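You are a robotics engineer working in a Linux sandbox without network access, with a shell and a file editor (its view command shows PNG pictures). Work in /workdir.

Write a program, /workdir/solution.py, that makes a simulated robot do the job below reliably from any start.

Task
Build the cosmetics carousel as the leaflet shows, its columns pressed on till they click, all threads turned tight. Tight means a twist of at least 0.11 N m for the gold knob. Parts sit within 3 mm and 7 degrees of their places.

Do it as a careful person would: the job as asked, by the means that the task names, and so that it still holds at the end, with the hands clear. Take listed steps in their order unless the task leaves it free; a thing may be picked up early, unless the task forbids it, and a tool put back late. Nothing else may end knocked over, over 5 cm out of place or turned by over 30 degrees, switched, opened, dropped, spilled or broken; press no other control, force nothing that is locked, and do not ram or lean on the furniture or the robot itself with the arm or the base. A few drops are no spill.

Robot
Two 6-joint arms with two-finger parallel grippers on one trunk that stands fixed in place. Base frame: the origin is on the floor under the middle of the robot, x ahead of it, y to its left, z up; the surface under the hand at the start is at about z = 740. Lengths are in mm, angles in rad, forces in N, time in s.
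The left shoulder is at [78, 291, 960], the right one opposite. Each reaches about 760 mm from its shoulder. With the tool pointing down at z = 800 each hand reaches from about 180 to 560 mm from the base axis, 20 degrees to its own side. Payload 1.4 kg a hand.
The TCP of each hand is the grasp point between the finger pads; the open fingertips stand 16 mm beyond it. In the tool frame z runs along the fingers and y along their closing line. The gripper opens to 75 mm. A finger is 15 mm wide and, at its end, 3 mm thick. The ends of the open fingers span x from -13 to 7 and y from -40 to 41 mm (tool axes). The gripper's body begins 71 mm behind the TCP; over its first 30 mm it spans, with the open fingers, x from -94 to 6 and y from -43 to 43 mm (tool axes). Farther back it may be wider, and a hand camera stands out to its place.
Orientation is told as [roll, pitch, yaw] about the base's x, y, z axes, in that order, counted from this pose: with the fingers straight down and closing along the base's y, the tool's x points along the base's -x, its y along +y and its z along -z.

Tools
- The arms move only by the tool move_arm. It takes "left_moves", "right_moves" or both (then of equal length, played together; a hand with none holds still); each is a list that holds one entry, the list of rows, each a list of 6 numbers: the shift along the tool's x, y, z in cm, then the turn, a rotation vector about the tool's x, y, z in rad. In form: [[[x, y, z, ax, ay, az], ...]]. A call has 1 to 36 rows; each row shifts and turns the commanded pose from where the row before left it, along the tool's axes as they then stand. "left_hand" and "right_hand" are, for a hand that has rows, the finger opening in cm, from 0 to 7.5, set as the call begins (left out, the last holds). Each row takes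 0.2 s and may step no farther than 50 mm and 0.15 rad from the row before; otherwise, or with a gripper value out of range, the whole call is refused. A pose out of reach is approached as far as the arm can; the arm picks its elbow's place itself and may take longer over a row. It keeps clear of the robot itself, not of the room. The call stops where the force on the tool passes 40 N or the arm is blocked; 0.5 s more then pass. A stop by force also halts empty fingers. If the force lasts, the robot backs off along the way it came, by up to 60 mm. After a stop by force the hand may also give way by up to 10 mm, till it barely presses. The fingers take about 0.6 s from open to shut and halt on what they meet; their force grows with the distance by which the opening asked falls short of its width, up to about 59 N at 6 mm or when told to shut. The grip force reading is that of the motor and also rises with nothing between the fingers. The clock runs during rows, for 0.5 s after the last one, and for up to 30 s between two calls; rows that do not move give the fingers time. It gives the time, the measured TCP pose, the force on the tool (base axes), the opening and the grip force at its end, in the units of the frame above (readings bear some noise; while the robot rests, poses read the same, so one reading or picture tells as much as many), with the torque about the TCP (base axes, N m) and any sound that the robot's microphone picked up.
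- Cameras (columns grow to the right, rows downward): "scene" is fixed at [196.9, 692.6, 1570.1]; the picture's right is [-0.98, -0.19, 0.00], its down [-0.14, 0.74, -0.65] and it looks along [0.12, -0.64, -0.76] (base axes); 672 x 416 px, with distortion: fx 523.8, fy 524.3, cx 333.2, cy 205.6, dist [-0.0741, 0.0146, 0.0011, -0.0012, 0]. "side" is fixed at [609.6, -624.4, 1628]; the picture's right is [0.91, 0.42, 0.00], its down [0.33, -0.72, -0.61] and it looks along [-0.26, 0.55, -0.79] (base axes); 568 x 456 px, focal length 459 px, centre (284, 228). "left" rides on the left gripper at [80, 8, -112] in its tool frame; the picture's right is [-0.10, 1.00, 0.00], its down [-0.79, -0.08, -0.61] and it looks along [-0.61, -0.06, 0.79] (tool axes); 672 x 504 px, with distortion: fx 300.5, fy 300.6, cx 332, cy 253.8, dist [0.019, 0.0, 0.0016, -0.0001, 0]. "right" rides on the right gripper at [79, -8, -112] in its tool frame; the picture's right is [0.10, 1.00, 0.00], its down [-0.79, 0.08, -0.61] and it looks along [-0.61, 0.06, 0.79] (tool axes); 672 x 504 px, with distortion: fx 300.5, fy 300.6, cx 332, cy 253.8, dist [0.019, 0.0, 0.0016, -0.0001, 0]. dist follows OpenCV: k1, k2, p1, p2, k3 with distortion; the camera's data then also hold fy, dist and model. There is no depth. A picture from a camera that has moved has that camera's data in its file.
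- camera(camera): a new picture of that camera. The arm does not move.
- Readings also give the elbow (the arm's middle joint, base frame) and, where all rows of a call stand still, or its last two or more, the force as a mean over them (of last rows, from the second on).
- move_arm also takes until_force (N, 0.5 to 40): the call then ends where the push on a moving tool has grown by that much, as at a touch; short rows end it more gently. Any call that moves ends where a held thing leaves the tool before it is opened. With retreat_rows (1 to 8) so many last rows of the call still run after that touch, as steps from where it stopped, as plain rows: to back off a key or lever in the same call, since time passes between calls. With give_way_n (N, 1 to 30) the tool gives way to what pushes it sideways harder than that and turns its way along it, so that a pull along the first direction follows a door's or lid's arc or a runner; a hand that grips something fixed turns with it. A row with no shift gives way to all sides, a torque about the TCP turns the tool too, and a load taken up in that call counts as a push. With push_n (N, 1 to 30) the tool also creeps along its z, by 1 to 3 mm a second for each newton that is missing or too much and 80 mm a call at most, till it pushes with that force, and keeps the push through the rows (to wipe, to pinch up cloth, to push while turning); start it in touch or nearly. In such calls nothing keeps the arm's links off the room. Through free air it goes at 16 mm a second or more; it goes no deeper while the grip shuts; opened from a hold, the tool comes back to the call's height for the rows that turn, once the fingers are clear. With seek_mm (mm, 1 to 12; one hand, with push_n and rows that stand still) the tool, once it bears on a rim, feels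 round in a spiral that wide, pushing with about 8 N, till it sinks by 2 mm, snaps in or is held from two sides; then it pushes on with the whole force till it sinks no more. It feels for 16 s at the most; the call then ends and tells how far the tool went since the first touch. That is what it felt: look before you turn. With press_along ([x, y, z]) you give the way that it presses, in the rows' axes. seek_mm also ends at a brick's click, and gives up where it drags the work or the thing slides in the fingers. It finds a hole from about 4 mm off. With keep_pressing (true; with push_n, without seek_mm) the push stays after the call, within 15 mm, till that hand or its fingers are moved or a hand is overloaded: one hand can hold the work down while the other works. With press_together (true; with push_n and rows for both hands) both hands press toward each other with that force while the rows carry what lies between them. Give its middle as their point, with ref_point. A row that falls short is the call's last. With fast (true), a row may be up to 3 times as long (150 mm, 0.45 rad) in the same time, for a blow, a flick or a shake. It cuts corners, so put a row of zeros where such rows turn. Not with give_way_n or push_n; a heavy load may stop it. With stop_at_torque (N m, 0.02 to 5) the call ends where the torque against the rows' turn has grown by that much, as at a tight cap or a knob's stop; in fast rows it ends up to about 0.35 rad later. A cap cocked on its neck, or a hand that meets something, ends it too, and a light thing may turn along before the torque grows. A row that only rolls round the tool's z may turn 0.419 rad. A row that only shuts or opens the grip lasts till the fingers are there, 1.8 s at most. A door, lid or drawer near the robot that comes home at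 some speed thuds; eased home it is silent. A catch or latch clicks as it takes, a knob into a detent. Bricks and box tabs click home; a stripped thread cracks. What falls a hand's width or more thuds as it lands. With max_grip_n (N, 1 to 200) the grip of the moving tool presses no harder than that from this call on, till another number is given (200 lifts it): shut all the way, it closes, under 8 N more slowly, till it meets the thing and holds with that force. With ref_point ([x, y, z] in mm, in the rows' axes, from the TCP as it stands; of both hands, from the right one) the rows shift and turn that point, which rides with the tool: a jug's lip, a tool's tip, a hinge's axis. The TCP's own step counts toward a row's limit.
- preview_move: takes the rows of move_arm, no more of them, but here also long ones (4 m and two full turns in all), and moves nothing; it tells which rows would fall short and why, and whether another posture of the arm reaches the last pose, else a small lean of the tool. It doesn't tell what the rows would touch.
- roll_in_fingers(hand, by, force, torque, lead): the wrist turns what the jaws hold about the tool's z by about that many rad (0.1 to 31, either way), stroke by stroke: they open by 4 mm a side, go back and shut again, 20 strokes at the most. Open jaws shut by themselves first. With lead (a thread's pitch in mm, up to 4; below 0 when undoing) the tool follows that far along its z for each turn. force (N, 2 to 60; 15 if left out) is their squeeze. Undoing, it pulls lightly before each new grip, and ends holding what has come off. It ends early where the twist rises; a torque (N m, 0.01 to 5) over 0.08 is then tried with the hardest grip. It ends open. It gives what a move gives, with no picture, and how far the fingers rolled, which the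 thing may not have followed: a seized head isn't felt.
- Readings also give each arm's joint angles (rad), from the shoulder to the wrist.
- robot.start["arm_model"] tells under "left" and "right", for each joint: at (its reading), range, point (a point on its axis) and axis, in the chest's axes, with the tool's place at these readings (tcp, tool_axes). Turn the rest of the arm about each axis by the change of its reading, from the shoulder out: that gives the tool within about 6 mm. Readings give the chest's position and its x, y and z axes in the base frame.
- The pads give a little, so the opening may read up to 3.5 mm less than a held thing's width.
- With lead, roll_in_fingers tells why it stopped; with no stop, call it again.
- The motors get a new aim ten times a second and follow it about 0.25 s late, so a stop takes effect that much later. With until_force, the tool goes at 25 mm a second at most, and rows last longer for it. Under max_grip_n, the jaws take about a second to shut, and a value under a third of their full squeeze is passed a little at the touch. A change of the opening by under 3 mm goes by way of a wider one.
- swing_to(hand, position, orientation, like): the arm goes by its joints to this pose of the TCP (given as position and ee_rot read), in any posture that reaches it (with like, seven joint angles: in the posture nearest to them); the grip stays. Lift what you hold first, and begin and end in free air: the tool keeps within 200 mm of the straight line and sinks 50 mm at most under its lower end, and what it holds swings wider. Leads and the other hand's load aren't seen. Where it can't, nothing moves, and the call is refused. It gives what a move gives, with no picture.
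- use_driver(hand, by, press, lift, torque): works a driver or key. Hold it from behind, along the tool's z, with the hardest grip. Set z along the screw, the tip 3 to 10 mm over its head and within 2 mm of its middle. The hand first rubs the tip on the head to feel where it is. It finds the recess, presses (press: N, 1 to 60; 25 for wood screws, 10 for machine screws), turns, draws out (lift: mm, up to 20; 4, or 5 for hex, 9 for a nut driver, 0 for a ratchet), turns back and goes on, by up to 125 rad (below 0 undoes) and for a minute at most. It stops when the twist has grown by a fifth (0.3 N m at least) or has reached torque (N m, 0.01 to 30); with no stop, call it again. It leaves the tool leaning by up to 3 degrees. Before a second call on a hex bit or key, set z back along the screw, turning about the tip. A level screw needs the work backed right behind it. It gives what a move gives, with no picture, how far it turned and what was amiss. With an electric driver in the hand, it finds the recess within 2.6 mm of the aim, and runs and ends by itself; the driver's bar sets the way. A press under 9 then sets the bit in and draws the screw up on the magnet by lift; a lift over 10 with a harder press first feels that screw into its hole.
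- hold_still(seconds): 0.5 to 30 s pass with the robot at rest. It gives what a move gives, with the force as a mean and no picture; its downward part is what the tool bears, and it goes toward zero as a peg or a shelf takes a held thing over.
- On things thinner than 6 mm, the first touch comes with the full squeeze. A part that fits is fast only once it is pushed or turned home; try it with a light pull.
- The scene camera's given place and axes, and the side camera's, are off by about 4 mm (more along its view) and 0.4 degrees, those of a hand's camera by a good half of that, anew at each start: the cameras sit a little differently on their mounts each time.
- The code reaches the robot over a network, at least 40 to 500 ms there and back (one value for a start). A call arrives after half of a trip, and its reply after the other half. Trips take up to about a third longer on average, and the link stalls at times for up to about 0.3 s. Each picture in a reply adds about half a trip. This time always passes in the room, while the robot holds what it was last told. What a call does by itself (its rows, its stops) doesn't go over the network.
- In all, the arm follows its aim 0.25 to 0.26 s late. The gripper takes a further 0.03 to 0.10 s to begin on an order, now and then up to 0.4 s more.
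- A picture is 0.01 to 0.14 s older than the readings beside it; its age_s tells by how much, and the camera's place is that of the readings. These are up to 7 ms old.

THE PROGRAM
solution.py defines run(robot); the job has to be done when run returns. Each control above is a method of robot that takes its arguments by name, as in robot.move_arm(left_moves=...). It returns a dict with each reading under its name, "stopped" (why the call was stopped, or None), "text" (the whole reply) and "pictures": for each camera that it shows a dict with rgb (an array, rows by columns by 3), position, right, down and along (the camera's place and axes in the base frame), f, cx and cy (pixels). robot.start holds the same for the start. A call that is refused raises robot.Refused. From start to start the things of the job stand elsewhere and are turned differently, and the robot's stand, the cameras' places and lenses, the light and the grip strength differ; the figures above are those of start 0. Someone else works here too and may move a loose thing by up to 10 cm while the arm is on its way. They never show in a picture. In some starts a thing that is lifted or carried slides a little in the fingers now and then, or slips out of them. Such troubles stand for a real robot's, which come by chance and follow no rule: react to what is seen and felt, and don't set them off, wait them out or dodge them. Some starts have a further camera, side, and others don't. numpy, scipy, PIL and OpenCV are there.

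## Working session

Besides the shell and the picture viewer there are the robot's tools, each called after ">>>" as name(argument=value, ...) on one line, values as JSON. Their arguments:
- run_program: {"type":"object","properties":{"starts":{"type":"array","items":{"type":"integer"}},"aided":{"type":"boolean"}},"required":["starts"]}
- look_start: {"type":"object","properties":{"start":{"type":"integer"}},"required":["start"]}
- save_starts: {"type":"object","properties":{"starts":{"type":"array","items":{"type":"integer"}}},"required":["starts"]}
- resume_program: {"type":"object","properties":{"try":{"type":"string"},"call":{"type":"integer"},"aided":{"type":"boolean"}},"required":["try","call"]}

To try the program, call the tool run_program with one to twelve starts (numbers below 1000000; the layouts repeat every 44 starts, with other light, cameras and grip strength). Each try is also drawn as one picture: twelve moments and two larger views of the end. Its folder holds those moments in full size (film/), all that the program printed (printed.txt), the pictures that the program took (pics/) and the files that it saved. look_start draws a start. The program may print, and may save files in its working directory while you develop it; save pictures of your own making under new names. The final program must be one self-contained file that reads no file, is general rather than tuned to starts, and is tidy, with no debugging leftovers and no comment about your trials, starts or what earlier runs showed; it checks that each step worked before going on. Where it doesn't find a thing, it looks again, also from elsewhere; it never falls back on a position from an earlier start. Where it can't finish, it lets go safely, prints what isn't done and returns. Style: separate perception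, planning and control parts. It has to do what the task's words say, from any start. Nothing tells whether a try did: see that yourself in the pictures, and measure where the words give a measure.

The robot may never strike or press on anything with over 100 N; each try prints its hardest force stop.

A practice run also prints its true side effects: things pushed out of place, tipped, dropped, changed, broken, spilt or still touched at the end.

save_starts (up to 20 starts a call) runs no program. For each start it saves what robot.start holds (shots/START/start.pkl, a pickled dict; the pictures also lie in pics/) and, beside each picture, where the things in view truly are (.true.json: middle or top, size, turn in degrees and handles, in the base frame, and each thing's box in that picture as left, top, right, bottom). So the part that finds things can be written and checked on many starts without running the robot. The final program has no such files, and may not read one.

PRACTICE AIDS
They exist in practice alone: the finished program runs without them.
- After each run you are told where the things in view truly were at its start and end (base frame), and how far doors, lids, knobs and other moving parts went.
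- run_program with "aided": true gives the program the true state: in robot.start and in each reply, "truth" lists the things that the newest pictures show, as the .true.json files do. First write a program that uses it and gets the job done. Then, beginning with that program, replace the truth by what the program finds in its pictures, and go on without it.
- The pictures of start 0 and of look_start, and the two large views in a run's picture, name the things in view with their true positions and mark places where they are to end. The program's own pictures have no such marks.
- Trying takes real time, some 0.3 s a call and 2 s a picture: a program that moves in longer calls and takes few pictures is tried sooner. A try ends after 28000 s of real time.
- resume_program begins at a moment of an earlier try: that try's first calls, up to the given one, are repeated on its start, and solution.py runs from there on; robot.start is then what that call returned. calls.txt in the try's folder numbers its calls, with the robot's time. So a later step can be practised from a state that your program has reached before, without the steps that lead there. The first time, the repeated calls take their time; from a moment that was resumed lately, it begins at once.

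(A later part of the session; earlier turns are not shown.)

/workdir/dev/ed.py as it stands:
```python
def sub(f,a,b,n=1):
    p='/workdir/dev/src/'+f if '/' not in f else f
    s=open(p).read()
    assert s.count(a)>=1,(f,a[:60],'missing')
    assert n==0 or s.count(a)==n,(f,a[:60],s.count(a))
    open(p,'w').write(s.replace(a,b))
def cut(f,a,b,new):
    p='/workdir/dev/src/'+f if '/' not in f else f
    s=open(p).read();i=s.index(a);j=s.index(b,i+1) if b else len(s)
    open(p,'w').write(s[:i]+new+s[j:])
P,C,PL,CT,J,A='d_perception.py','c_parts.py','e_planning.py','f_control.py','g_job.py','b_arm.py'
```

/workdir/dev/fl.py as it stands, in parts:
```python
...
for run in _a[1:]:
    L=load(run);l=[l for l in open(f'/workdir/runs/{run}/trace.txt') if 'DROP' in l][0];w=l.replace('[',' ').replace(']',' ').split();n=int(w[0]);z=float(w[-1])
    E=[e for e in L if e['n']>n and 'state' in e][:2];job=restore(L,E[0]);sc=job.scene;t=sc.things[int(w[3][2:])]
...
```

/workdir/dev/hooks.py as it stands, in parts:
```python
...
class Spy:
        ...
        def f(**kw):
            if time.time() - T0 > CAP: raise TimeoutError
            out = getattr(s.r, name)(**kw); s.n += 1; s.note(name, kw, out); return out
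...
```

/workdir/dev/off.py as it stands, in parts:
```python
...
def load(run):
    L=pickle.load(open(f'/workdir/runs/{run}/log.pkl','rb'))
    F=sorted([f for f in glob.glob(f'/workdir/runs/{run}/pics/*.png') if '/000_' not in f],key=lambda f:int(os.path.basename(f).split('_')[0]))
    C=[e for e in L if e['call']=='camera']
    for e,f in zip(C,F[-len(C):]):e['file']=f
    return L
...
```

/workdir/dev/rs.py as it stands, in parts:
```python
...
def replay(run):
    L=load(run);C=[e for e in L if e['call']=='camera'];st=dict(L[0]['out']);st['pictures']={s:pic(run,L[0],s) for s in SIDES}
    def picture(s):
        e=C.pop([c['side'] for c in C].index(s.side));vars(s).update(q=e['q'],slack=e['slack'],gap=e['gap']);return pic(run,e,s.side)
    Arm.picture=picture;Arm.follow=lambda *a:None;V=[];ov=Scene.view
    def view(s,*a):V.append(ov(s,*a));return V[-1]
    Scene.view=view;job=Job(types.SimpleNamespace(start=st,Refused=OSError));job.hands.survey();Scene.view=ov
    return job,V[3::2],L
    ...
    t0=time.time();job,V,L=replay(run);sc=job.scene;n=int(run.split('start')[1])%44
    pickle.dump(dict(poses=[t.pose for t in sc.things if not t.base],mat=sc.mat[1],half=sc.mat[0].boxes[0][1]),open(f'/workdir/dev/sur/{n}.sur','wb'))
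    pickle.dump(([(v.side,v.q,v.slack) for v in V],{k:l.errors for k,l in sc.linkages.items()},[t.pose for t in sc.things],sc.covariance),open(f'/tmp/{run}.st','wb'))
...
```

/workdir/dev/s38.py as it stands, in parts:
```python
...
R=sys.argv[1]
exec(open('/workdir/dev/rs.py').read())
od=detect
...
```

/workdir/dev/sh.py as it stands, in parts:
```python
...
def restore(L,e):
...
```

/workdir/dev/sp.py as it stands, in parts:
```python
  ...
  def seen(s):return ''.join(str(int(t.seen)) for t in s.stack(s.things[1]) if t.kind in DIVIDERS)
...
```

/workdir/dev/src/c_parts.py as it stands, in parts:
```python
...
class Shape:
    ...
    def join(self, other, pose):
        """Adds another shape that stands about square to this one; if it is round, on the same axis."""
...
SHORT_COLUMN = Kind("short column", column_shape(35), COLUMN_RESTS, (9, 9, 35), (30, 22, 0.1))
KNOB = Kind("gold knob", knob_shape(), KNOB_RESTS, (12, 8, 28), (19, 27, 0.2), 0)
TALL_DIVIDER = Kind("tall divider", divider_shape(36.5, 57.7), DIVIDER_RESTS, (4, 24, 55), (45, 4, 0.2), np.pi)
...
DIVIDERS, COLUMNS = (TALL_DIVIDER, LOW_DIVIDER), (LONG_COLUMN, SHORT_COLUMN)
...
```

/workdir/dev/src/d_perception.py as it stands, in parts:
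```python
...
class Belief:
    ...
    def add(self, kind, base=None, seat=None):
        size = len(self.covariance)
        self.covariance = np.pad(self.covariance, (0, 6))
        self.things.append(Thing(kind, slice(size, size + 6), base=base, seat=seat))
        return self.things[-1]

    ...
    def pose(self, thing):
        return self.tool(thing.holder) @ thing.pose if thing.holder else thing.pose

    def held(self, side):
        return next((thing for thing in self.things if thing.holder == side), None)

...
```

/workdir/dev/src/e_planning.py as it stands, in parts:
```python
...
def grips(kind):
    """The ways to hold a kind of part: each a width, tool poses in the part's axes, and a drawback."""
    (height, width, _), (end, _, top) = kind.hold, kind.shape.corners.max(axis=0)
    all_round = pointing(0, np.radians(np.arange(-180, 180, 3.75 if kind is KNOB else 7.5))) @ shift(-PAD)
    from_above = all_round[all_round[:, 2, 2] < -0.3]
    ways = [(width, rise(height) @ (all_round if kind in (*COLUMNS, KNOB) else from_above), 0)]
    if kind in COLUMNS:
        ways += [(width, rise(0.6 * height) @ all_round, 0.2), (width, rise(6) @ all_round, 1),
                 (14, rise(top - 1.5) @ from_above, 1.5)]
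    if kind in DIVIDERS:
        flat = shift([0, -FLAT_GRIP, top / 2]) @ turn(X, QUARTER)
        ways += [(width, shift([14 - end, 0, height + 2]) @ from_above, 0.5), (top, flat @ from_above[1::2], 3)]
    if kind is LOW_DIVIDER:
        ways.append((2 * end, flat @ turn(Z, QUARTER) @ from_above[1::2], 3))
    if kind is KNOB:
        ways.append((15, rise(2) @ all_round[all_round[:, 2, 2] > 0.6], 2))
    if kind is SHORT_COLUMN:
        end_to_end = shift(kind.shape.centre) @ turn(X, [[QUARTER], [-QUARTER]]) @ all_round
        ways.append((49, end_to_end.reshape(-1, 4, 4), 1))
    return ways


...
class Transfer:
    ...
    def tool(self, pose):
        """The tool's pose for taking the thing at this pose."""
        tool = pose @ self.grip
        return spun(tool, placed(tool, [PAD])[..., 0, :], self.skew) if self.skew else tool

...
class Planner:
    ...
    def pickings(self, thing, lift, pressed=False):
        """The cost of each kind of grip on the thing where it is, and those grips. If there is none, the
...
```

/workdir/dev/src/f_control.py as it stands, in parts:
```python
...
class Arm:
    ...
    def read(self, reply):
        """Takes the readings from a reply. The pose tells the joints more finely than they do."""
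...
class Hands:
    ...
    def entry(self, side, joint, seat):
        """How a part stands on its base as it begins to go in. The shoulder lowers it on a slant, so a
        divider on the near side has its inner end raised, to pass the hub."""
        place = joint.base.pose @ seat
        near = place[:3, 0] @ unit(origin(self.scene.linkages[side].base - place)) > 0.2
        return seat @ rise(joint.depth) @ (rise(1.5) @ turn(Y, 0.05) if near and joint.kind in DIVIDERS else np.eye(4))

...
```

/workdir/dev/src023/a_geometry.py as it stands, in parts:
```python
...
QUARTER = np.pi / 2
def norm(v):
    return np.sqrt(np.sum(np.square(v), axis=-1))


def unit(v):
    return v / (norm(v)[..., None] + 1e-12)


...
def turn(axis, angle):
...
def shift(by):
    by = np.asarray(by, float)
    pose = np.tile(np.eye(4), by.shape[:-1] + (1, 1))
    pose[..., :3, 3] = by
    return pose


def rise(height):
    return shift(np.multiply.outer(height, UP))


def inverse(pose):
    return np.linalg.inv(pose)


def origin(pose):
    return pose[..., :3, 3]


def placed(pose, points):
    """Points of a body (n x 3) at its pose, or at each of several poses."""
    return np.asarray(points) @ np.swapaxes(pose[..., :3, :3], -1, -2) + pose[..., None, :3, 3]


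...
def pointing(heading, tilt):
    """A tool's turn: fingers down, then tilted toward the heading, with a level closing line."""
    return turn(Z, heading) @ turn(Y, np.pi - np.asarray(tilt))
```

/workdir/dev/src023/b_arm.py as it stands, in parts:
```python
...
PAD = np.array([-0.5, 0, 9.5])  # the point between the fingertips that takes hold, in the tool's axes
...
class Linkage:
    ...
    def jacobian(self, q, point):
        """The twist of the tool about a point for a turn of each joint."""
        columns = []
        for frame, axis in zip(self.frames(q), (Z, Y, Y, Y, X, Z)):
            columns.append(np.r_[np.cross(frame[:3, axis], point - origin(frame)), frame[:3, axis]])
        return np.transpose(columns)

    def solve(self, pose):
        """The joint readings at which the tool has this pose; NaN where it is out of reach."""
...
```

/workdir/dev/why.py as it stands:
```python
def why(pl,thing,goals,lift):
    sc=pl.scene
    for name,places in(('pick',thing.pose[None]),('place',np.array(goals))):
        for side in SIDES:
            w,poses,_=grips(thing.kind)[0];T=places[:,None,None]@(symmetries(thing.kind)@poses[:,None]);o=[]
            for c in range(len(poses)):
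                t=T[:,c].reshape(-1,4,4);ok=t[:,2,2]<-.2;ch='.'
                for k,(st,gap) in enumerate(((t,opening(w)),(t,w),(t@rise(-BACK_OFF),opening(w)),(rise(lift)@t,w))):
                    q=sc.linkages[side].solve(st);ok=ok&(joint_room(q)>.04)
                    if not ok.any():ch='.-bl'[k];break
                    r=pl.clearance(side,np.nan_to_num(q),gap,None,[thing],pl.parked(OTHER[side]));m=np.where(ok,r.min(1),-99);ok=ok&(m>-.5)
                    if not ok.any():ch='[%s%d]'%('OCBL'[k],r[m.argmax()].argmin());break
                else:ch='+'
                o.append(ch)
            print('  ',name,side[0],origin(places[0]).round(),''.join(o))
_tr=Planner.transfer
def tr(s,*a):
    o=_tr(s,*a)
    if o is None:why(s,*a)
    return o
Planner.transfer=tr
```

```bash
cd /workdir; cat > /tmp/j.py <<'EOF'
import sys;sys.argv=['x']
exec(open('/workdir/dev/sh.py').read())
run='023_start22014';L=load(run)
for e in L[170:320]:
    if 'state' in e and e['side']=='right':
        sc=restore(L,e).scene;t=sc.things[6];R=inverse(sc.things[1].pose)@sc.pose(t);k=round(np.arctan2(R[1,3],R[0,3])/QUARTER);R=turn(Z,-k*QUARTER)@R
        print(e['n'],k,origin(R)-[49.6,0,3],'pitch %.1f roll %.1f yaw %.1f'%(57*R[2,0]*np.sign(R[0,0]),57*R[2,1],57*R[1,0]),origin(sc.pose(t)).round(),origin(sc.things[1].pose).round())
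    elif 'aims' in e and e['side']=='right' and e['n'] in (177,178,179,194,195,196,212,213,214,237,238,312,313):
        print('   ',e['n'],e['q'].round(3),'aim-q',((e['aim']-e['q'])*1e3).round(),'lead',((e['aims'][-2]-e['q'])*1e3).round(),e['out']['right_position'],e['out']['right_ft_force'],e['out']['right_wrist_torque'])
EOF
python /tmp/j.py; python dev/sh.py big raw 023_start22014 197 198
```

```text
174 2 [-1.3  -2.34 19.76] pitch -2.6 roll -1.0 yaw 0.2 [ 333. -103.  795.] [ 372. -131.  772.]
    177 [0.53 0.4  1.91 0.83 0.   1.04] aim-q [ 2.  4. -1.  1.  0.  1.] lead [ 2. 26. -1.  1.  1.  1.] [319.4, -105.7, 840.1] [-0.7, 0.0, 1.3] [-0.02, -0.02, -0.02]
    178 [0.53 0.41 1.91 0.83 0.   1.04] aim-q [-2.  9.  0. -0. -2. -1.] lead [-2. 33.  1. -1. -1. -1.] [319.1, -105.4, 839.6] [-0.5, -0.3, 3.2] [-0.02, -0.06, -0.02]
    179 [0.53 0.41 1.91 0.82 0.   1.05] aim-q [ -0.  23.  11. -34.   0.  -1.] lead [ -0.  47.  24. -49.   1.  -1.] [319.2, -104.8, 839.0] [-0.6, -0.2, 7.5] [-0.18, -0.12, 0.0]
181 -2 [ 1.31  0.24 10.04] pitch -1.1 roll 0.1 yaw -0.6 [ 328. -104.  785.] [ 372. -130.  772.]
190 2 [-1.86 -3.08 18.53] pitch -3.7 roll -1.0 yaw 0.2 [ 333. -103.  793.] [ 372. -130.  772.]
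    194 [0.54 0.4  1.92 0.82 0.02 1.06] aim-q [-0.  4. -0.  0. -0.  0.] lead [-0. 29.  0. -0.  0.  0.] [317.8, -104.7, 840.2] [0.0, -0.9, 1.2] [0.0, -0.01, 0.03]
    195 [0.54 0.4  1.92 0.82 0.02 1.06] aim-q [ 1.  9. -0.  2.  0. -1.] lead [ 1. 35.  0.  2.  1. -1.] [318.0, -104.7, 839.2] [-0.7, -1.0, 3.2] [0.0, -0.08, 0.02]
    196 [0.54 0.41 1.92 0.81 0.02 1.06] aim-q [ -1.  19.  11. -22.   1.  -0.] lead [ -1.  45.  23. -38.   1.  -0.] [320.2, -103.3, 837.1] [0.2, 0.5, 1.8] [-0.04, 0.01, -0.01]
198 2 [ 0.12 -0.71  7.44] pitch -2.9 roll 0.0 yaw 0.8 [ 331. -103.  782.] [ 373. -130.  772.]
207 2 [-0.81 -3.26 18.14] pitch -3.4 roll -0.9 yaw 0.1 [ 333. -101.  793.] [ 373. -130.  772.]
    212 [0.54 0.4  1.91 0.83 0.03 1.08] aim-q [-0.  6.  0. -1. -1. -1.] lead [-0. 32.  1. -1. -0. -1.] [319.3, -105.1, 840.7] [0.6, -0.1, 2.1] [-0.07, -0.09, -0.01]
    213 [0.54 0.4  1.91 0.83 0.02 1.08] aim-q [-0. 12.  0.  0.  1. -0.] lead [-0. 40.  1. -0.  2. -0.] [319.1, -104.8, 840.4] [-0.8, -0.5, 1.6] [0.02, 0.07, -0.05]
    214 [0.54 0.41 1.91 0.82 0.02 1.08] aim-q [ -1.  22.   9. -25.   3.  -1.] lead [ -1.  50.  22. -42.   4.  -1.] [320.8, -102.8, 837.9] [0.1, 0.3, 0.4] [0.0, 0.05, 0.02]
216 2 [ 0.44 -0.51  8.38] pitch -2.5 roll 0.1 yaw 1.5 [ 332. -102.  784.] [ 373. -130.  772.]
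225 2 [-2.84 -2.97 17.97] pitch -3.7 roll -0.8 yaw -0.0 [ 336. -102.  793.] [ 373. -130.  772.]
232 2 [-1.12 -3.74 18.2 ] pitch -3.3 roll -0.9 yaw -0.1 [ 335. -100.  793.] [ 373. -130.  772.]
    237 [0.54 0.41 1.91 0.83 0.02 1.11] aim-q [-1.  8. -1.  3.  1. -1.] lead [-1. 35. -1.  3.  2. -1.] [320.0, -102.6, 839.1] [-1.7, -1.0, 2.7] [-0.06, -0.05, -0.01]
    238 [0.54 0.41 1.91 0.82 0.02 1.1 ] aim-q [ -1.  17.  12. -24.   0.  -0.] lead [ -1.  45.  26. -42.   1.  -0.] [322.1, -101.7, 837.2] [0.7, 0.3, 1.3] [-0.01, 0.05, -0.02]
240 2 [ 0.5  -0.54  8.08] pitch -2.4 roll 0.1 yaw 1.6 [ 332. -101.  783.] [ 373. -130.  772.]
249 2 [-2.13 -3.41 17.67] pitch -3.7 roll -1.0 yaw -0.3 [ 336. -100.  793.] [ 373. -130.  772.]
253 2 [-0.32 -1.83 17.85] pitch -3.4 roll -0.7 yaw -0.4 [ 334. -100.  793.] [ 373. -130.  772.]
262 2 [ 0.5  -0.79  7.57] pitch -2.5 roll -0.2 yaw 1.4 [ 333. -100.  782.] [ 373. -130.  772.]
271 2 [-1.7  -2.44 16.35] pitch -3.8 roll -0.7 yaw -0.2 [ 336. -100.  791.] [ 373. -130.  772.]
277 2 [-1.3  -2.18 16.37] pitch -3.8 roll -0.6 yaw -0.2 [335. -99. 791.] [ 373. -130.  772.]
284 2 [ 0.41 -0.48  7.98] pitch -2.8 roll 0.0 yaw 1.7 [333. -99. 782.] [ 372. -130.  771.]
303 2 [ 0.12 -3.53 16.6 ] pitch -3.1 roll 1.0 yaw 0.4 [336. -96. 791.] [ 372. -130.  772.]
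310 2 [-0.19 -0.3  16.79] pitch -3.2 roll 0.3 yaw 0.4 [334. -99. 792.] [ 372. -130.  772.]
    312 [ 0.81  0.36  2.    0.8   0.03 -1.7 ] aim-q [-1. -2. -0.  2.  0. -0.] lead [-1. 22.  0.  2. -1. -0.] [323.0, -95.9, 836.6] [0.2, -0.3, 0.3] [-0.01, 0.02, -0.03]
    313 [ 0.81  0.39  2.01  0.77  0.03 -1.7 ] aim-q [-1. -5.  7. -9.  2. -1.] lead [ -1.  19.  22. -28.   1.  -2.] [324.1, -94.9, 827.0] [0.5, -0.3, 0.3] [0.0, 0.03, -0.01]
315 2 [-0.41 -0.6   0.84] pitch -0.3 roll -0.8 yaw 0.8 [334. -99. 774.] [ 372. -130.  773.]
```

View /workdir/dev/m.png

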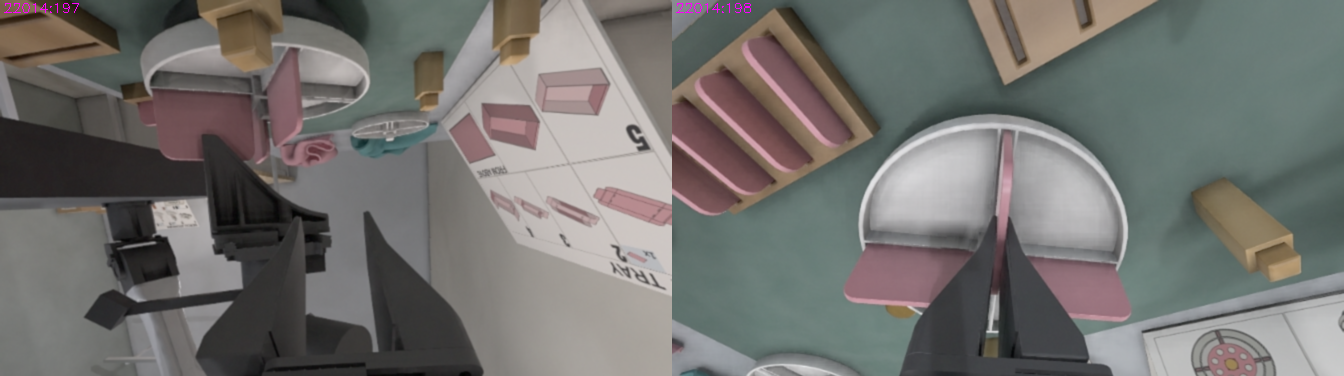

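```bash
cd /workdir; cat > /tmp/j2.py <<'EOF'
import sys;sys.argv=['x']
exec(open('/workdir/dev/sh.py').read())
rows=[]
for run in sorted(os.listdir('runs')):
    if run[:3] not in('020','021','022','023') or not os.path.exists(f'runs/{run}/log.pkl'):continue
    L=load(run);lines=[l.split() for l in open(f'runs/{run}/trace.txt')];prev=None;seen=set()
    for w in lines:
        if len(w)>3 and w[2]=='low':prev=int(w[0]);lows=w[3:]
        if len(w)>3 and w[2]=='short' and prev:
            e=[e for e in L[:prev] if 'state' in e][-1];sc=restore(L,e).scene;t=sc.held(e['side']);prev=None
            if t is None or t.kind not in DIVIDERS:continue
            tray=sc.things[1 if t.kind is TALL_DIVIDER else 2];P=sc.pose(t);R=inverse(tray.pose)@P;k=round(np.arctan2(R[1,3],R[0,3])/QUARTER);G=tray.pose@turn(Z,k*QUARTER)
            J=sc.linkages[t.holder].jacobian(sc.arms[t.holder].q,origin(P))[:3,1];s=(J/J[2])@G[:3,:3]
            dot=G[:3,0]@unit(origin(sc.linkages[t.holder].base-P));first=(run,sc.things.index(t)) not in seen;seen.add((run,sc.things.index(t)))
            rows.append((dot,s[0],abs(s[1]),float(w[3]),first,t.kind is TALL_DIVIDER,run))
pickle.dump(rows,open('/tmp/rows.pkl','wb'))
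A=np.array([r[:6] for r in rows],float);F=A[A[:,4]>0]
for tall in(1,0):
  for lo,hi in((-1,-.6),(-.6,-.2),(-.2,.2),(.2,.45),(.45,.7),(.7,1)):
    m=(F[:,0]>lo)&(F[:,0]<=hi)&(F[:,5]==tall);print(tall,lo,hi,m.sum(),'fail',(F[m,3]>7.2).sum(),'side of fails',F[m&(F[:,3]>7.2),2].round(2),'mean side %.2f'%F[m,2].mean(),'short',np.sort(F[m,3])[-5:])
EOF
python /tmp/j2.py
```

```text
1 -1 -0.6 19 fail 1 side of fails [0.08] mean side 0.16 short [ 2.2  2.5  3.7  4.4 15. ]
1 -0.6 -0.2 5 fail 0 side of fails [] mean side 0.32 short [0.4 0.6 0.9 0.9 0.9]
1 -0.2 0.2 0 fail 0 side of fails [] mean side nan short []
1 0.2 0.45 10 fail 1 side of fails [0.46] mean side 0.36 short [ 2.3  2.3  3.8  5.1 10.6]
1 0.45 0.7 7 fail 0 side of fails [] mean side 0.31 short [2.  2.4 2.4 3.1 3.4]
1 0.7 1 16 fail 0 side of fails [] mean side 0.21 short [2.3 2.6 2.7 3.6 3.8]
0 -1 -0.6 20 fail 0 side of fails [] mean side 0.09 short [1.5 1.5 1.6 2.2 2.3]
0 -0.6 -0.2 3 fail 0 side of fails [] mean side 0.16 short [1.1 1.3 1.7]
0 -0.2 0.2 1 fail 0 side of fails [] mean side 0.24 short [1.1]
0 0.2 0.45 5 fail 0 side of fails [] mean side 0.18 short [-0.8  1.1  1.4  2.   2. ]
0 0.45 0.7 9 fail 0 side of fails [] mean side 0.18 short [1.3 1.7 2.3 2.4 2.7]
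0 0.7 1 16 fail 0 side of fails [] mean side 0.11 short [1.8 1.9 2.  2.9 3.5]
```

```bash
cd /workdir; cat > /tmp/e4.py <<'EOF'
exec(open('/workdir/dev/ed.py').read())
sub(CT,'''        near = place[:3, 0] @ unit(origin(self.scene.linkages[side].base - place)) > 0.2
        return seat @ rise(joint.depth) @ (rise(1.5) @ turn(Y, 0.05) if near and joint.kind in DIVIDERS else np.eye(4))''','''        facing = place[:3, 0] @ unit(origin(self.scene.linkages[side].base - place))
        pitch = np.interp(facing, [0.1, 0.55], [0, 0.05]) * (joint.kind in DIVIDERS)
        return seat @ rise(joint.depth + 30 * pitch) @ turn(Y, pitch)''')
EOF
python /tmp/e4.py; cat > /tmp/p39.py <<'EOF'
import sys;sys.argv=['x']
exec(open('/workdir/dev/sh.py').read())
for run,ns,I in(('023_start22039',(440,444,519,545,557,569,578,590,602),(17,)),('023_start22038',(60,300,480),(16,17,18,19))):
  L=load(run)
  for n in ns:
   for i in I:
    e=[e for e in L if 'state' in e and e['n']<=n][-1];job=restore(L,e);sc=job.scene;t=sc.things[i];t0=time.time()
    c,T=job.planner.pickings(t,25);b=T[c.argmin()];g=b.tool(t.pose)
    print(run,n,i,origin(t.pose).round(),'cost',np.sort(c)[:3],b.width,b.skew,'q',sc.linkages[b.side].solve(g),'pad',placed(inverse(t.pose)@g,[PAD])[0].round(1),'%.1fs'%(time.time()-t0))
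EOF
python /tmp/p39.py; cat dev/mockall.sh
```

```text
023_start22039 440 17 [ 712. -135.  751.] cost [17.32 17.32 17.32] 49 0 q [ 0.17  1.47  0.41  0.47 -0.28 -0.31] pad [-5.   0.1 23.8] 1.1s
023_start22039 444 17 [ 712. -135.  751.] cost [23. 23. 23.] 49 0 q [ 0.15  1.27  0.89  0.07 -0.34 -0.3 ] pad [-7.1 -2.7 23.8] 1.1s
023_start22039 519 17 [ 711. -135.  750.] cost [22.94 22.94 22.94] 49 0 q [ 0.15  1.28  0.89  0.07 -0.35 -0.3 ] pad [-7.1 -2.7 23.8] 1.0s
023_start22039 545 17 [ 711. -135.  751.] cost [24.45 24.45 24.45] 49 0 q [ 0.16  1.44  0.47  0.45 -0.3  -0.33] pad [-7.5 -2.4 23.8] 1.1s
023_start22039 557 17 [ 711. -135.  751.] cost [24.91 24.91 24.91] 49 0 q [ 0.15  1.28  0.87  0.08 -0.37 -0.31] pad [-7.1 -2.7 23.7] 1.0s
023_start22039 569 17 [ 711. -135.  750.] cost [28.49 28.49 28.49] 49 0 q [ 0.14  1.27  0.9   0.07 -0.37 -0.31] pad [-9.3 -5.5 23.7] 0.9s
023_start22039 578 17 [ 711. -135.  751.] cost [23.93 23.93 23.93] 49 0 q [ 0.15  1.28  0.89  0.07 -0.36 -0.3 ] pad [-7.1 -2.7 23.7] 1.0s
023_start22039 590 17 [ 711. -135.  750.] cost [20.01 20.01 20.01] 49 0 q [ 0.15  1.28  0.88  0.08 -0.35 -0.3 ] pad [-7.1 -2.7 23.8] 1.0s
023_start22039 602 17 [ 711. -135.  750.] cost [23.78 23.78 23.78] 49 0 q [ 0.15  1.28  0.88  0.08 -0.36 -0.31] pad [-7.1 -2.7 23.7] 0.9s
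023_start22038 60 16 [555.  93. 748.] cost [2.02 2.15 2.16] 22 0 q [-0.28  0.9   1.25  0.53  0.48  0.7 ] pad [-0. -0. 55.] 0.2s
023_start22038 60 17 [ 530. -137.  748.] cost [0.86 0.9  1.15] 22 0 q [ 0.32  0.82  1.42  0.47 -0.24 -0.56] pad [ 0. -0. 30.] 0.3s
023_start22038 60 18 [ 690. -147.  751.] cost [6.85 7.74 8.54] 22 0.7 q [ 0.22  1.28  0.79  0.19 -0.02  0.13] pad [ 0. -0. 18.] 0.2s
023_start22038 60 19 [713. -35. 766.] cost [6.45 6.45 6.62] 15 0 q [ 0.4   1.29  0.9  -0.11 -0.21 -0.96] pad [0. 0. 2.] 0.1s
023_start22038 300 16 [572. -20. 792.] cost [2.21 2.54 2.71] 22 0 q [ 0.47  0.86  1.15  0.41 -0.22 -0.22] pad [-0.  0. 55.] 0.2s
023_start22038 300 17 [ 530. -137.  748.] cost [0.93 1.1  1.22] 22 0 q [ 0.31  0.83  1.4   0.49 -0.24 -0.56] pad [-0.  0. 30.] 0.3s
023_start22038 300 18 [ 690. -146.  750.] cost [ 6.98  8.29 17.67] 22 0.7 q [0.24 1.27 0.8  0.19 0.05 0.13] pad [-0.  0. 18.] 0.3s
023_start22038 300 19 [ 504. -380.  778.] cost [0.66 0.67 0.68] 27 0 q [-0.01  0.72  1.66  0.42  0.11 -1.  ] pad [-0.  0. 19.] 0.3s
023_start22038 480 16 [570. -19. 791.] cost [inf inf inf] 22 0 q [-0.63   nan   nan   nan   nan  1.41] pad [ 0. -0. 55.] 0.1s
023_start22038 480 17 [ 530. -137.  748.] cost [1.23 1.59 1.66] 22 0 q [ 0.29  0.75  1.6   0.28 -0.32 -0.57] pad [ 0. -0. 30.] 0.3s
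023_start22038 480 18 [ 690. -146.  750.] cost [6.82 8.07 8.47] 22 0.7 q [0.24 1.27 0.8  0.2  0.06 0.14] pad [ 0. -0. 18.] 0.3s
023_start22038 480 19 [ 504. -380.  778.] cost [0.66 0.67 0.68] 27 0 q [-0.01  0.72  1.66  0.43  0.12 -1.  ] pad [ 0. -0. 19.] 0.3s
python dev/mock.py 0 3 5 10 13 16 > /tmp/m1 2>&1 & python dev/mock.py 20 21 26 37 38 39 > /tmp/m2 2>&1; wait; cat /tmp/m1 /tmp/m2 | awk '!s[$0]++' | cut -c1-250 | head -50
```

```bash
cd /workdir; cat > /tmp/e5.py <<'EOF'
exec(open('/workdir/dev/ed.py').read())
sub(PL,'''    all_round = pointing(0, np.radians(np.arange(-180, 180, 3.75 if kind is KNOB else 7.5))) @ shift(-PAD)
''','''    finely = pointing(0, np.radians(np.arange(-180, 180, 3.75))) @ shift(-PAD)
    all_round = finely if kind is KNOB else finely[::2]
''')
sub(PL,'turn(X, [[QUARTER], [-QUARTER]]) @ all_round','turn(X, [[QUARTER], [-QUARTER]]) @ finely')
EOF
python /tmp/e5.py; python /tmp/p39.py | head -9; sed -n 303,316p runs/023_start22039/trace.txt | cut -c1-140; python dev/sh.py big 023_start22039 444 557 447 450
```

```text
023_start22039 440 17 [ 712. -135.  751.] cost [8.43 8.43 8.43] 49 0 q [ 0.16  1.34  0.72  0.23 -0.3  -0.29] pad [-5.   0.1 23.8] 0.3s
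023_start22039 444 17 [ 712. -135.  751.] cost [10.55 10.55 10.55] 49 0 q [ 0.16  1.36  0.69  0.25 -0.32 -0.31] pad [-5.   0.1 23.8] 0.3s
023_start22039 519 17 [ 711. -135.  750.] cost [10.28 10.28 10.28] 49 0 q [ 0.16  1.36  0.68  0.26 -0.32 -0.32] pad [-5.   0.  23.8] 0.3s
023_start22039 545 17 [ 711. -135.  751.] cost [8.6 8.6 8.6] 49 0 q [ 0.16  1.35  0.71  0.24 -0.32 -0.31] pad [-5.   0.1 23.8] 0.3s
023_start22039 557 17 [ 711. -135.  751.] cost [13.05 13.05 13.05] 49 0 q [ 0.15  1.37  0.66  0.28 -0.35 -0.33] pad [-5.   0.1 23.7] 0.3s
023_start22039 569 17 [ 711. -135.  750.] cost [16.39 16.39 16.39] 49 0 q [ 0.15  1.37  0.66  0.27 -0.34 -0.33] pad [-5.   0.1 23.7] 0.3s
023_start22039 578 17 [ 711. -135.  751.] cost [10.46 10.46 10.46] 49 0 q [ 0.16  1.36  0.68  0.26 -0.33 -0.32] pad [-5.   0.1 23.7] 0.3s
023_start22039 590 17 [ 711. -135.  750.] cost [10.95 10.95 10.95] 49 0 q [ 0.16  1.36  0.67  0.27 -0.32 -0.32] pad [-5.   0.  23.8] 0.3s
023_start22039 602 17 [ 711. -135.  750.] cost [9.91 9.91 9.91] 49 0 q [ 0.16  1.36  0.68  0.27 -0.34 -0.32] pad [-5.   0.  23.7] 0.3s
440 903s TRANSFER sc17 [ 712. -135.  751.] r 49 tilt 46  incl 0 via [-1.  0.  0.]
444 914s   look r mt2!:0/0
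444 914s TROUBLE the short column is out of reach
444 914s TRANSFER sc18 [ 706. -301.  750.] r 22 tilt 47  incl -1 via [-1.  0.  0.]
447 938s   look r mt2!:0/0
448 943s   turns [ 2.8 -4.9 -6.4  4. ]
452 949s   grip (0, 200) 21.3
454 952s   look r mt2!:0/0 sc18*:72/57
458 968s   press 2 [0.  0.1 1. ]
460 971s   grip (39.3,) 39.3
462 974s   look r mt2!:0/0
464 995s TRANSFER sc18 [356. 112. 757.] l 22 tilt 20  incl 0 
467 1001s   look l mt2!:0/0
468 1005s   turns [ 1.6  4.4  2.7 -4.1]
```

View /workdir/dev/m.png

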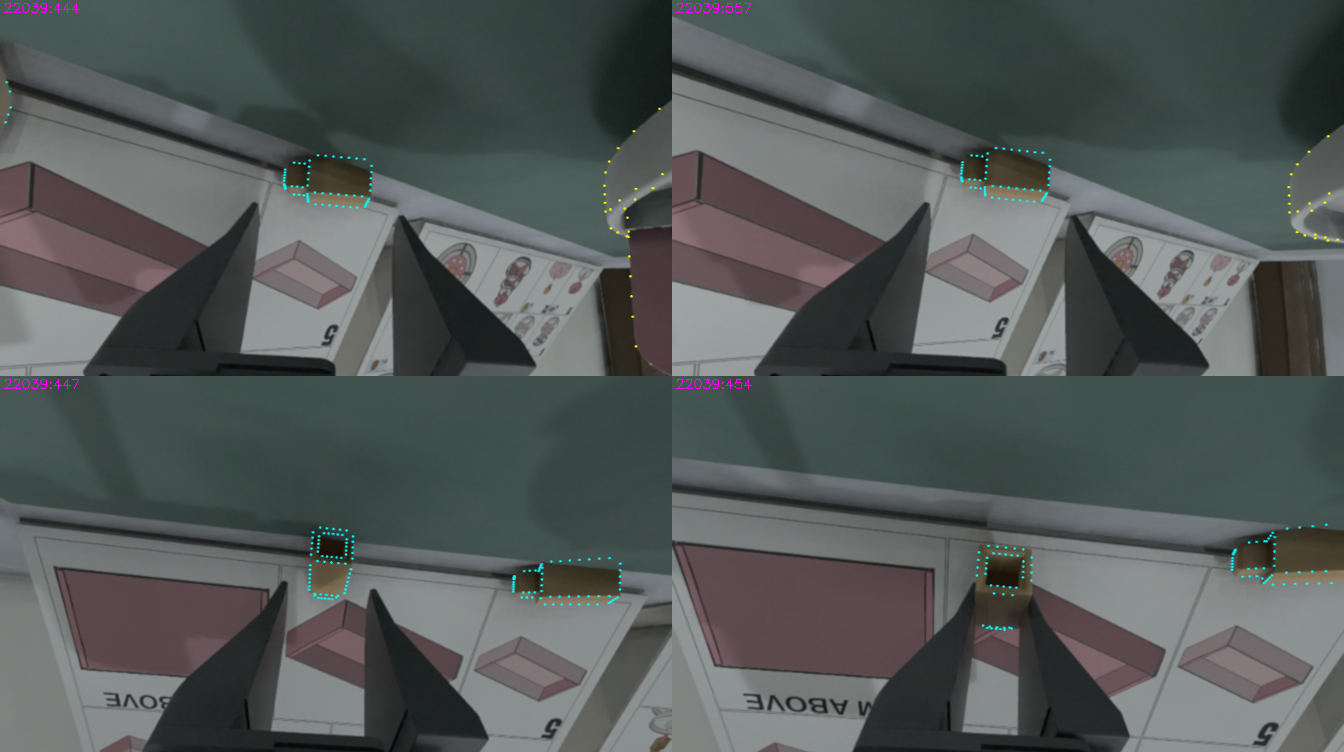

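```bash
cd /workdir; cat > dev/rk.py <<'EOF'
import sys;_a=sys.argv[:];sys.argv=['x']
exec(open('/workdir/dev/rs.py').read())
for run in _a[1:]:
    t0=time.time();job,V,L=replay(run);sc=job.scene;n=int(run.split('start')[1])%44
    if not any(t.pose is None for t in sc.things):pickle.dump(dict(poses=[t.pose for t in sc.things if not t.base],mat=sc.mat[1],half=sc.mat[0].boxes[0][1]),open(f'/workdir/dev/sur/{n}.sur','wb'))
    old=pickle.load(open(min(glob.glob(f'/workdir/runs/{run}/ck*.pkl'),key=lambda f:int(f.split('ck')[-1][:-4])),'rb'))['things'];o=[]
    for t,(p,*_) in zip(sc.things,old):
        a=''.join(w[0] for w in t.kind.name.split())
        if t.pose is None or p is None:o.append(f'{a}: new {t.pose is not None} old {p is not None}')
        elif t.kind is not SHORT_COLUMN and not t.base and (norm(origin(t.pose-p))>4 or t.pose[:3,2]@p[:3,2]<.98):o.append(f'{a}:{origin(t.pose).round()}{t.pose[:3,2]} was {origin(p).round()}{p[:3,2]}')
    print(run,n,round(time.time()-t0),*o,flush=True)
EOF
R=($(ls runs | grep -E '^02[0-3]' | while read d; do [ -f runs/$d/log.pkl ] && echo $d; done)); echo ${#R[@]}; h=$((${#R[@]}/2))
timeout 570 python dev/rk.py ${R[@]:0:h} > /tmp/r1 2>&1 & timeout 570 python dev/rk.py ${R[@]:h} > /tmp/r2 2>&1; wait; cat /tmp/r1 /tmp/r2
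```

```text
36
021_start17622 22 35
021_start17625 25 34
021_start17629 29 38
021_start17630 30 35
021_start17631 31 42
021_start17635 35 32
021_start17636 36 41
021_start17638 38 49
021_start17639 39 38
021_start17640 40 39
021_start17641 41 39
021_start17642 42 38
022_start26401 1 43
022_start26402 2 31
022_start26435 35 35
022_start26436 36 34
022_start26440 40 35
022_start26442 42 38 gk:[403. -25. 748.][0. 0. 1.] was [399. -41. 763.][0.26 0.96 0.12]
022_start26443 43 42
022_start26466 22 36
023_start22014 14 36
023_start22021 21 31
023_start22022 22 43
023_start22024 24 52
023_start22027 27 43
023_start22030 30 39
023_start22032 32 46
023_start22033 33 38
```

```bash
cd /workdir; timeout 570 python dev/rk.py 023_start22038 023_start22039 023_start22040 023_start22043 > /tmp/r1 2>&1 & R=$(ls runs | grep '^022' | sed -n 3,6p); timeout 570 python dev/rk.py $R > /tmp/r2 2>&1; wait; cat /tmp/r1 /tmp/r2; python dev/rs.py KNOB 022_start26442 021_start17642; ls dev/sur | wc -l
```

```text
023_start22038 38 35
023_start22039 39 38
023_start22040 40 38
023_start22043 43 40
022_start26422 22 37
022_start26430 30 33
022_start26431 31 37
022_start26433 33 31
022_start26442 42 37
021_start17642 42 34
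56
```

View /workdir/dev/m.png

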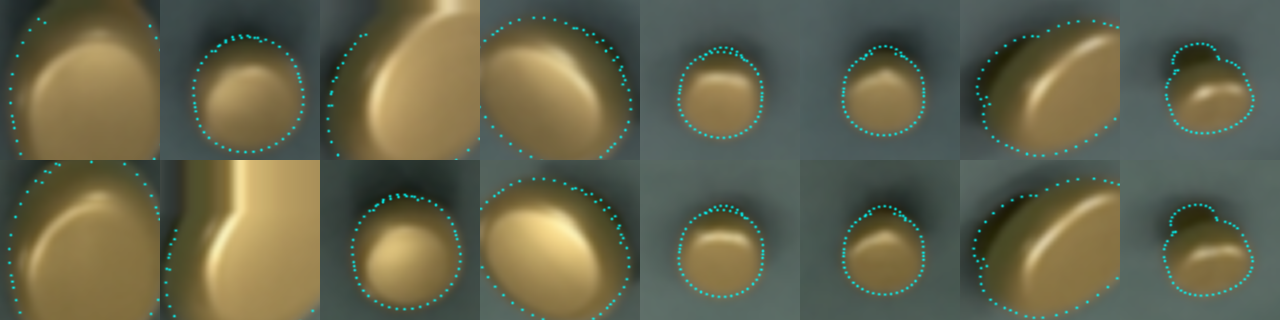

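```bash
cd /workdir; ls dev/sur | tr '\n' ' '; ls shots | tr '\n' ' '; (python dev/mock.py $(seq 0 2 42) > /tmp/m1 2>&1 & python dev/mock.py $(seq 1 2 43) > /tmp/m2 2>&1; wait); cat /tmp/m1 /tmp/m2 | grep -v "^rss\|The carousel is built" | cut -c1-230
```

```text
0.sur 011_start0.sur 011_start10.sur 011_start13.sur 011_start16.sur 011_start20.sur 011_start21.sur 011_start26.sur 011_start3.sur 011_start37.sur 011_start38.sur 011_start39.sur 011_start5.sur 1.sur 10.sur 11.sur 12.sur 13.sur 14.sur 15.sur 16.sur 17.sur 18.sur 19.sur 2.sur 20.sur 21.sur 22.sur 23.sur 24.sur 25.sur 26.sur 27.sur 28.sur 29.sur 3.sur 30.sur 31.sur 32.sur 33.sur 34.sur 35.sur 36.sur 37.sur 38.sur 39.sur 4.sur 40.sur 41.sur 42.sur 43.sur 5.sur 6.sur 7.sur 8.sur 9.sur 0 1 10 11 12 13 14 15 16 17 18 19 2 20 21 22 23 24 25 26 27 28 29 3 30 31 32 33 34 35 36 37 38 39 4 40 41 42 43 44 45 46 47 5 6 7 8 9 
Still running in the background as job /tmp/bash_jobs.1000/6d59504e0698 (pid 30160).
```

```bash
cat /tmp/m1 /tmp/m2 | grep -v "^rss\|The carousel is built" | cut -c1-200
```

```text
0 21 cpu 927 s 356 102 grR8 ltL15 tdR7 tdL7 tdR7 tdL15 lcR15 mtR15 ldR15 ldR7 ldL7 ldR7 scR30 stR38 scL30 bpR23 gkL34 @bpR90 @gkL38 @gkR30
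2 29 cpu 922 s 371 110 grR15 lcR22> scR30> ltL37 tdR8 tdR8 tdR23 tdR23 lcR15 mtR22 ldR23 ldR15 ldR23 ldR30 scR45 stR45 scR30 bpR30 gkR38 @bpL90 @gkR38 @gkR34
4 16 cpu 867 s 340 102 grR8 ltR45 tdR8 tdR0 tdR8 tdR15 lcR15 mtR30 ldR23 ldR23 ldR0 ldR7 scR45 stR23 scR52 bpR23 gkR38 @bpL90 @gkR38 @gkR30
6 23 cpu 917 s 357 104 grR8 lcL52> ltL37 tdR8 tdR8 tdR23 tdR15 lcR30 mtR22 ldR23 ldR23 ldR15 ldR23 scR45 stR38 scL52 bpR30 gkL49 @bpL90 @gkR38 @gkR34
8 32 cpu 927 s 361 108 grR22 lcR7> scR22> ltR38 tdR8 tdR0 tdR15 tdR8 lcR8 mtR23 ldR23 ldR15 ldR8 ldR8 scR22 stR22 scR23 bpR23 gkR26 @bpL90 @gkR30 @gkR30
10 30 cpu 949 s 365 108 grR8 lcR31> ltR30 tdR0 tdR8 tdR0 tdR0 lcR30 ldR8> mtR23 ldR8 ldR8 ldR0 ldR0 scR7 stR15 scR15 bpR15 gkR23 @bpL90 @gkR30 @gkR23
12 33 cpu 907 s 355 105 grR15 scR44> ltL45 tdR8 tdR8 tdR15 tdR15 lcR15 mtR23 ldR23 ldR15 ldR23 ldR23 scR30 stR23 scR15 bpR30 gkR30 @bpL90 @gkR38 @gkR30
14 58 cpu 967 s 374 108 grR15 scR30> ltL30 tdR0 tdR0 tdR7 tdR7 lcR15 ldR0> mtR15 ldR15 ldR0 ldR0 ldR7 scR15 stR30 scR15 bpR15 gkR22 @bpL90 @gkR30 @gkR23
16 62 cpu 954 s 370 107 grR8 scR33> gkR46> ltL30 tdR0 tdR0 tdR15 tdR8 lcR7 mtR22 ldR15 ldR7 ldR15 ldR7 scR30 stR30 scR15 bpR23 gkR21 @bpL90 @gkR30 @gkR30
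18 37 cpu 997 s 385 109 grR8 lcL38> scR30> ltL15 tdR8 tdR8 tdL15 tdR23 lcL23 mtR22 ldR15 ldR7 ldL15 @mtR8 ldR8 scR15 stL30 scR23 bpR30 gkR34 @bpL90 @gkR38 @gkR34
20 49 cpu 977 s 379 111 grR29 scR37> stL5> gkR23> ltR37 tdR0 tdR0 tdR15 tdR8 lcR15 mtR23 ldR23 ldR15 ldR8 ldR8 scR23 stR22 scR23 bpR23 gkR26 @bpL90 @gkR38 @gkR26
   pick l [649.  88. 748.] ..............[O32][O32][O32][O32][O32]
   pick r [649.  88. 748.] ..................[O32]
   place l [ 577. -157.  772.] .................++
   place r [ 577. -157.  772.] +++++++++b.++++++++
22 54 cpu 1014 s 394 115 grR23 scR45> gkR56> lcR30> ltL60 tdR23 tdR38 tdR38 tdR45 lcR30 mtR38 ldR30 ldR38 @mtL68 ldR23 ldR38 scR45 stR45 scR37 bpR45 gkR45 @bpL90 @gkR45 @gkR45
24 37 cpu 911 s 357 106 grR30 gkR52> ltL30 tdL23 tdL38 tdL38 tdL45 lcR38 mtR37 ldL30 ldL45 ldR45 ldR53 scL38 stL38 scR45 bpR53 gkL45 @bpR90 @gkL52 @gkL45
26 39 cpu 968 s 377 110 grR37 scL45> scR60> ltL30 tdL23 tdL30 tdL38 tdL45 lcL53 mtR37 ldL30 ldL38 ldL38 ldR45 scL38 stL38 scR45 bpR45 gkR29 @bpR90 @gkL45 @gkL45
28 25 cpu 954 s 368 106 grR15 stL8> ltL15 tdL8 tdL8 tdL15 tdL15 lcL15 mtR22 ldL7 ldL7 ldR7 @mtL8 ldR15 scR30 stL22 scL30 bpR30 gkR38 @bpR90 @gkL38 @gkL34
30 32 cpu 930 s 360 107 grR0 scR23> ltL30 tdR0 tdR0 tdR7 tdR7 lcR22 mtR15 ldR7 ldR0 ldR0 ldR0 scR7 stR23 scR15 bpR15 gkR23 @bpL90 @gkR30 @gkR23
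32 30 cpu 944 s 367 107 grR22 scL22> ltL37 tdR23 tdR38 tdL30 tdR38 lcL37 mtR30 ldR23 ldR38 ldR38 ldR45 scR53 stL45 scR37 bpR45 gkR41 @bpL90 @gkR52 @gkR45
34 65 cpu 992 s 381 110 grR8 lcR7> scL0> scR27> ltL8 tdL0 tdL0 tdL15 tdL8 lcR15 mtR15 ldR15 ldL7 ldR7 ldR15 scR15 stL15 scL22 bpR23 gkR30 @bpR90 @gkL30 @gkL30
36 47 cpu 935 s 364 108 grR8 scR45> scR39> ltR45 tdR8 tdR0 tdR15 tdR8 lcR15 mtR38 ldR23 ldR23 ldR8 ldR15 scR15 stR30 scR23 bpR23 gkR34 @bpL90 @gkR30 @gkR30
38 90 cpu 1026 s 398 115 grR30 scR45> gkR59> ltL45 tdR30 tdR45 tdL45 tdL15> tdL45 lcL52 mtR37 ldR30 ldR45 @mtL53 ldR30 ldR45 scR37 stR45 scR15 bpR45 gkR0> gkR30 @bpL90 @gkR60 @gkR53
40 20 cpu 901 s 353 103 grR30 ltL23 tdR8 tdR8 tdR15 tdR15 lcL22 mtR23 ldR15 ldR15 ldR15 ldR15 scL30 stL30 scR30 bpR30 gkR34 @bpL90 @gkR38 @gkR34
42 29 cpu 897 s 350 104 grR8 scR37> ltL45 tdR0 tdR0 tdR7 tdR15 lcR22 mtR15 ldR7 ldR7 ldR7 ldR7 scR15 stR30 scR23 bpR23 gkR26 @bpL90 @gkR38 @gkR26
1 18 cpu 875 s 343 102 grR15 ltL22 tdL15 tdL15 tdR15 tdL23 lcR30 mtR22 ldR15 ldR15 ldL15 ldR15 scR22 stL30 scL38 bpR30 gkL37 @bpL87 @gkR38 @gkR35
3 47 cpu 991 s 383 110 grR0 scR15> scL0> stL12> ltL15 tdR0 tdR7 tdR0 tdL7 lcL15 mtR7 ldR15 ldR7 ldR0 ldR8 scR7 stR30 scR22 bpR15 gkR22 @bpL90 @gkR30 @gkR23
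5 26 cpu 943 s 374 108 grR23 lcR53> stL7> ltL22 tdL15 tdL15 tdL30 tdL30 lcR15 mtR37 ldL22 ldL30 ldL30 ldR23 scR37 stL30 scR45 bpR45 gkL38 @bpR90 @gkL38 @gkL38
7 21 cpu 899 s 339 101 grR8 ltL15 tdR0 tdL7 tdR7 tdR15 lcR7 mtR15 ldR15 ldR7 ldR7 ldR7 scL30 stL22 scR22 bpR23 gkR26 @bpL90 @gkR38 @gkR26
9 23 cpu 942 s 365 107 grR0 stL8> ltR30 tdR0 tdR7 tdR0 tdR0 lcR8 ldR0> mtR8 ldR15 ldR7 ldR0 ldR0 scR8 stR15 scR15 bpR15 gkR19 @bpL90 @gkR30 @gkR23
11 37 cpu 916 s 356 106 grR8 gkL51> ltL38 tdR8 tdR8 tdR15 tdR15 lcR30 mtR30 ldR23 ldR15 ldR23 ldR23 scR30 stR30 scR23 bpR30 gkL30 @bpL90 @gkR38 @gkR30
13 36 cpu 916 s 356 106 grR15 scR42> ltL37 tdR8 tdR8 tdR15 tdR15 lcR30 mtR23 ldR23 ldR15 ldR23 ldR23 scR23 stR30 scR15 bpR30 gkL52 @bpL90 @gkR38 @gkR30
15 19 cpu 888 s 351 104 grR15 ltL23 tdR15 tdR15 tdL15 tdL30 lcR45 mtR23 ldR22 ldR22 ldR30 ldR30 scR37 stL38 scL37 bpR38 gkL41 @bpL90 @gkR38 @gkR38
17 20 cpu 921 s 359 104 grR30 ltL45 tdR23 tdL38 tdR45 tdL53 lcL52 mtR45 ldR30 ldR45 ldL53 ldL60 scL53 @scL53 stL45 scR45 bpR53 gkR49 @bpL90 @gkR60 @gkR49
19 26 cpu 932 s 362 105 grR22 lcR0> ltL22 tdR8 tdR8 tdL15 tdR15 lcR8 mtR15 ldR7 ldR7 ldR7 ldR7 scL30 stR38 scR15 bpR22 gkL38 @bpL90 @gkR38 @gkR30
21 49 cpu 1047 s 408 115 grR22 lcR45> scR30> ltL30 tdR15 tdR23 tdL15 tdR23 lcR30 mtR30 ldR15 ldR15 @mtR23 ldR23 ldR0> ldR37 scL37 stR38 scR22 @scL45 bpR37 gkR41 @bpL90 @gkR45 @gkR41
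23 26 cpu 918 s 353 104 grR8 lcR15> ltL37 tdR0 tdR0 tdR15 tdR7 lcR8 mtR15 ldR15 ldR15 ldR0 ldR8 scR8 stR22 scR19 bpR22 gkR26 @bpL90 @gkR38 @gkR26
25 25 cpu 948 s 363 104 grR8 lcR22> ltL15 tdR0 tdL7 tdL7 tdR7 lcR7 mtR8 ldR15 ldR7 ldR7 ldR7 scL30 stL15 scR15 bpR15 gkR23 @bpL90 @gkR38 @gkR26
27 19 cpu 868 s 343 103 grR23 ltL22 tdL15 tdL15 tdL23 tdL23 lcL30 mtR30 ldL22 ldL22 ldR22 ldL30 scL30 stL30 scL38 bpL45 gkL41 @bpR90 @gkL38 @gkL38
29 30 cpu 940 s 371 109 grR30 lcR38> stL8> ltL45 tdR15 tdR30 tdR23 tdR38 lcR30 mtR30 ldR23 ldR38 ldR38 ldR45 scL60 stR45 scR53 bpR38 gkL53 @bpL90 @gkR45 @gkR41
31 23 cpu 890 s 355 106 grR37 ltL37 tdR15 tdR15 tdR30 tdR30 lcR37 mtR30 ldR23 ldR23 ldR30 ldR30 scR30 stR37 scR45 bpR38 gkR38 @bpL90 @gkR38 @gkR38
33 20 cpu 898 s 342 101 grR8 ltL22 tdR0 tdR0 tdR15 tdL15 lcR30 mtR15 ldR15 ldR7 ldR7 ldR7 scR23 stR30 scR22 bpR30 gkR26 @bpL90 @gkR38 @gkR26
35 27 cpu 934 s 362 105 grR22 lcR38> ltL45 tdR0 tdR8 tdR0 tdR8 lcR23 mtR15 ldR7 ldR7 ldR7 ldR7 scR15 stR30 scR23 bpR15 gkR23 @bpL90 @gkR38 @gkR26
37 66 cpu 944 s 376 109 grR22 scL53> scR43> ltL30 tdL23 tdR23 tdR30 tdL38 lcL30 mtR30 ldR23 ldL30 ldR38 ldR38 scL15 stL38 scR15 bpR45 gkL45 @bpL90 @gkR45 @gkR41
39 71 cpu 1004 s 386 112 grR23 scR50> scR47> ltL45 tdR15 tdR30 tdL38 tdR23 lcR22 mtR30 ldR23 ldR30 @mtR30 ldR23 ldR30 scR30 stR45 scR15 bpR38 gkL30> gkL26 @bpL90 @gkR38 @gkR41
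41 52 cpu 993 s 383 110 grR23 scL52> stL9> gkR52> ltL37 tdR23 tdR38 tdL30 tdR38 lcR38 mtR37 ldR23 ldR38 ldL45 ldL53 scR37 stR52 scR37 bpR45 gkR41 @bpL90 @gkR52 @gkR45
43 23 cpu 913 s 354 104 grR8 ltL38 tdR0 tdR8 tdR0 tdR0 lcR30 ldR0> mtR15 ldR8 ldR0 ldR0 ldR15 scR15 stR23 scR7 bpR15 gkR22 @bpL90 @gkR30 @gkR23
```

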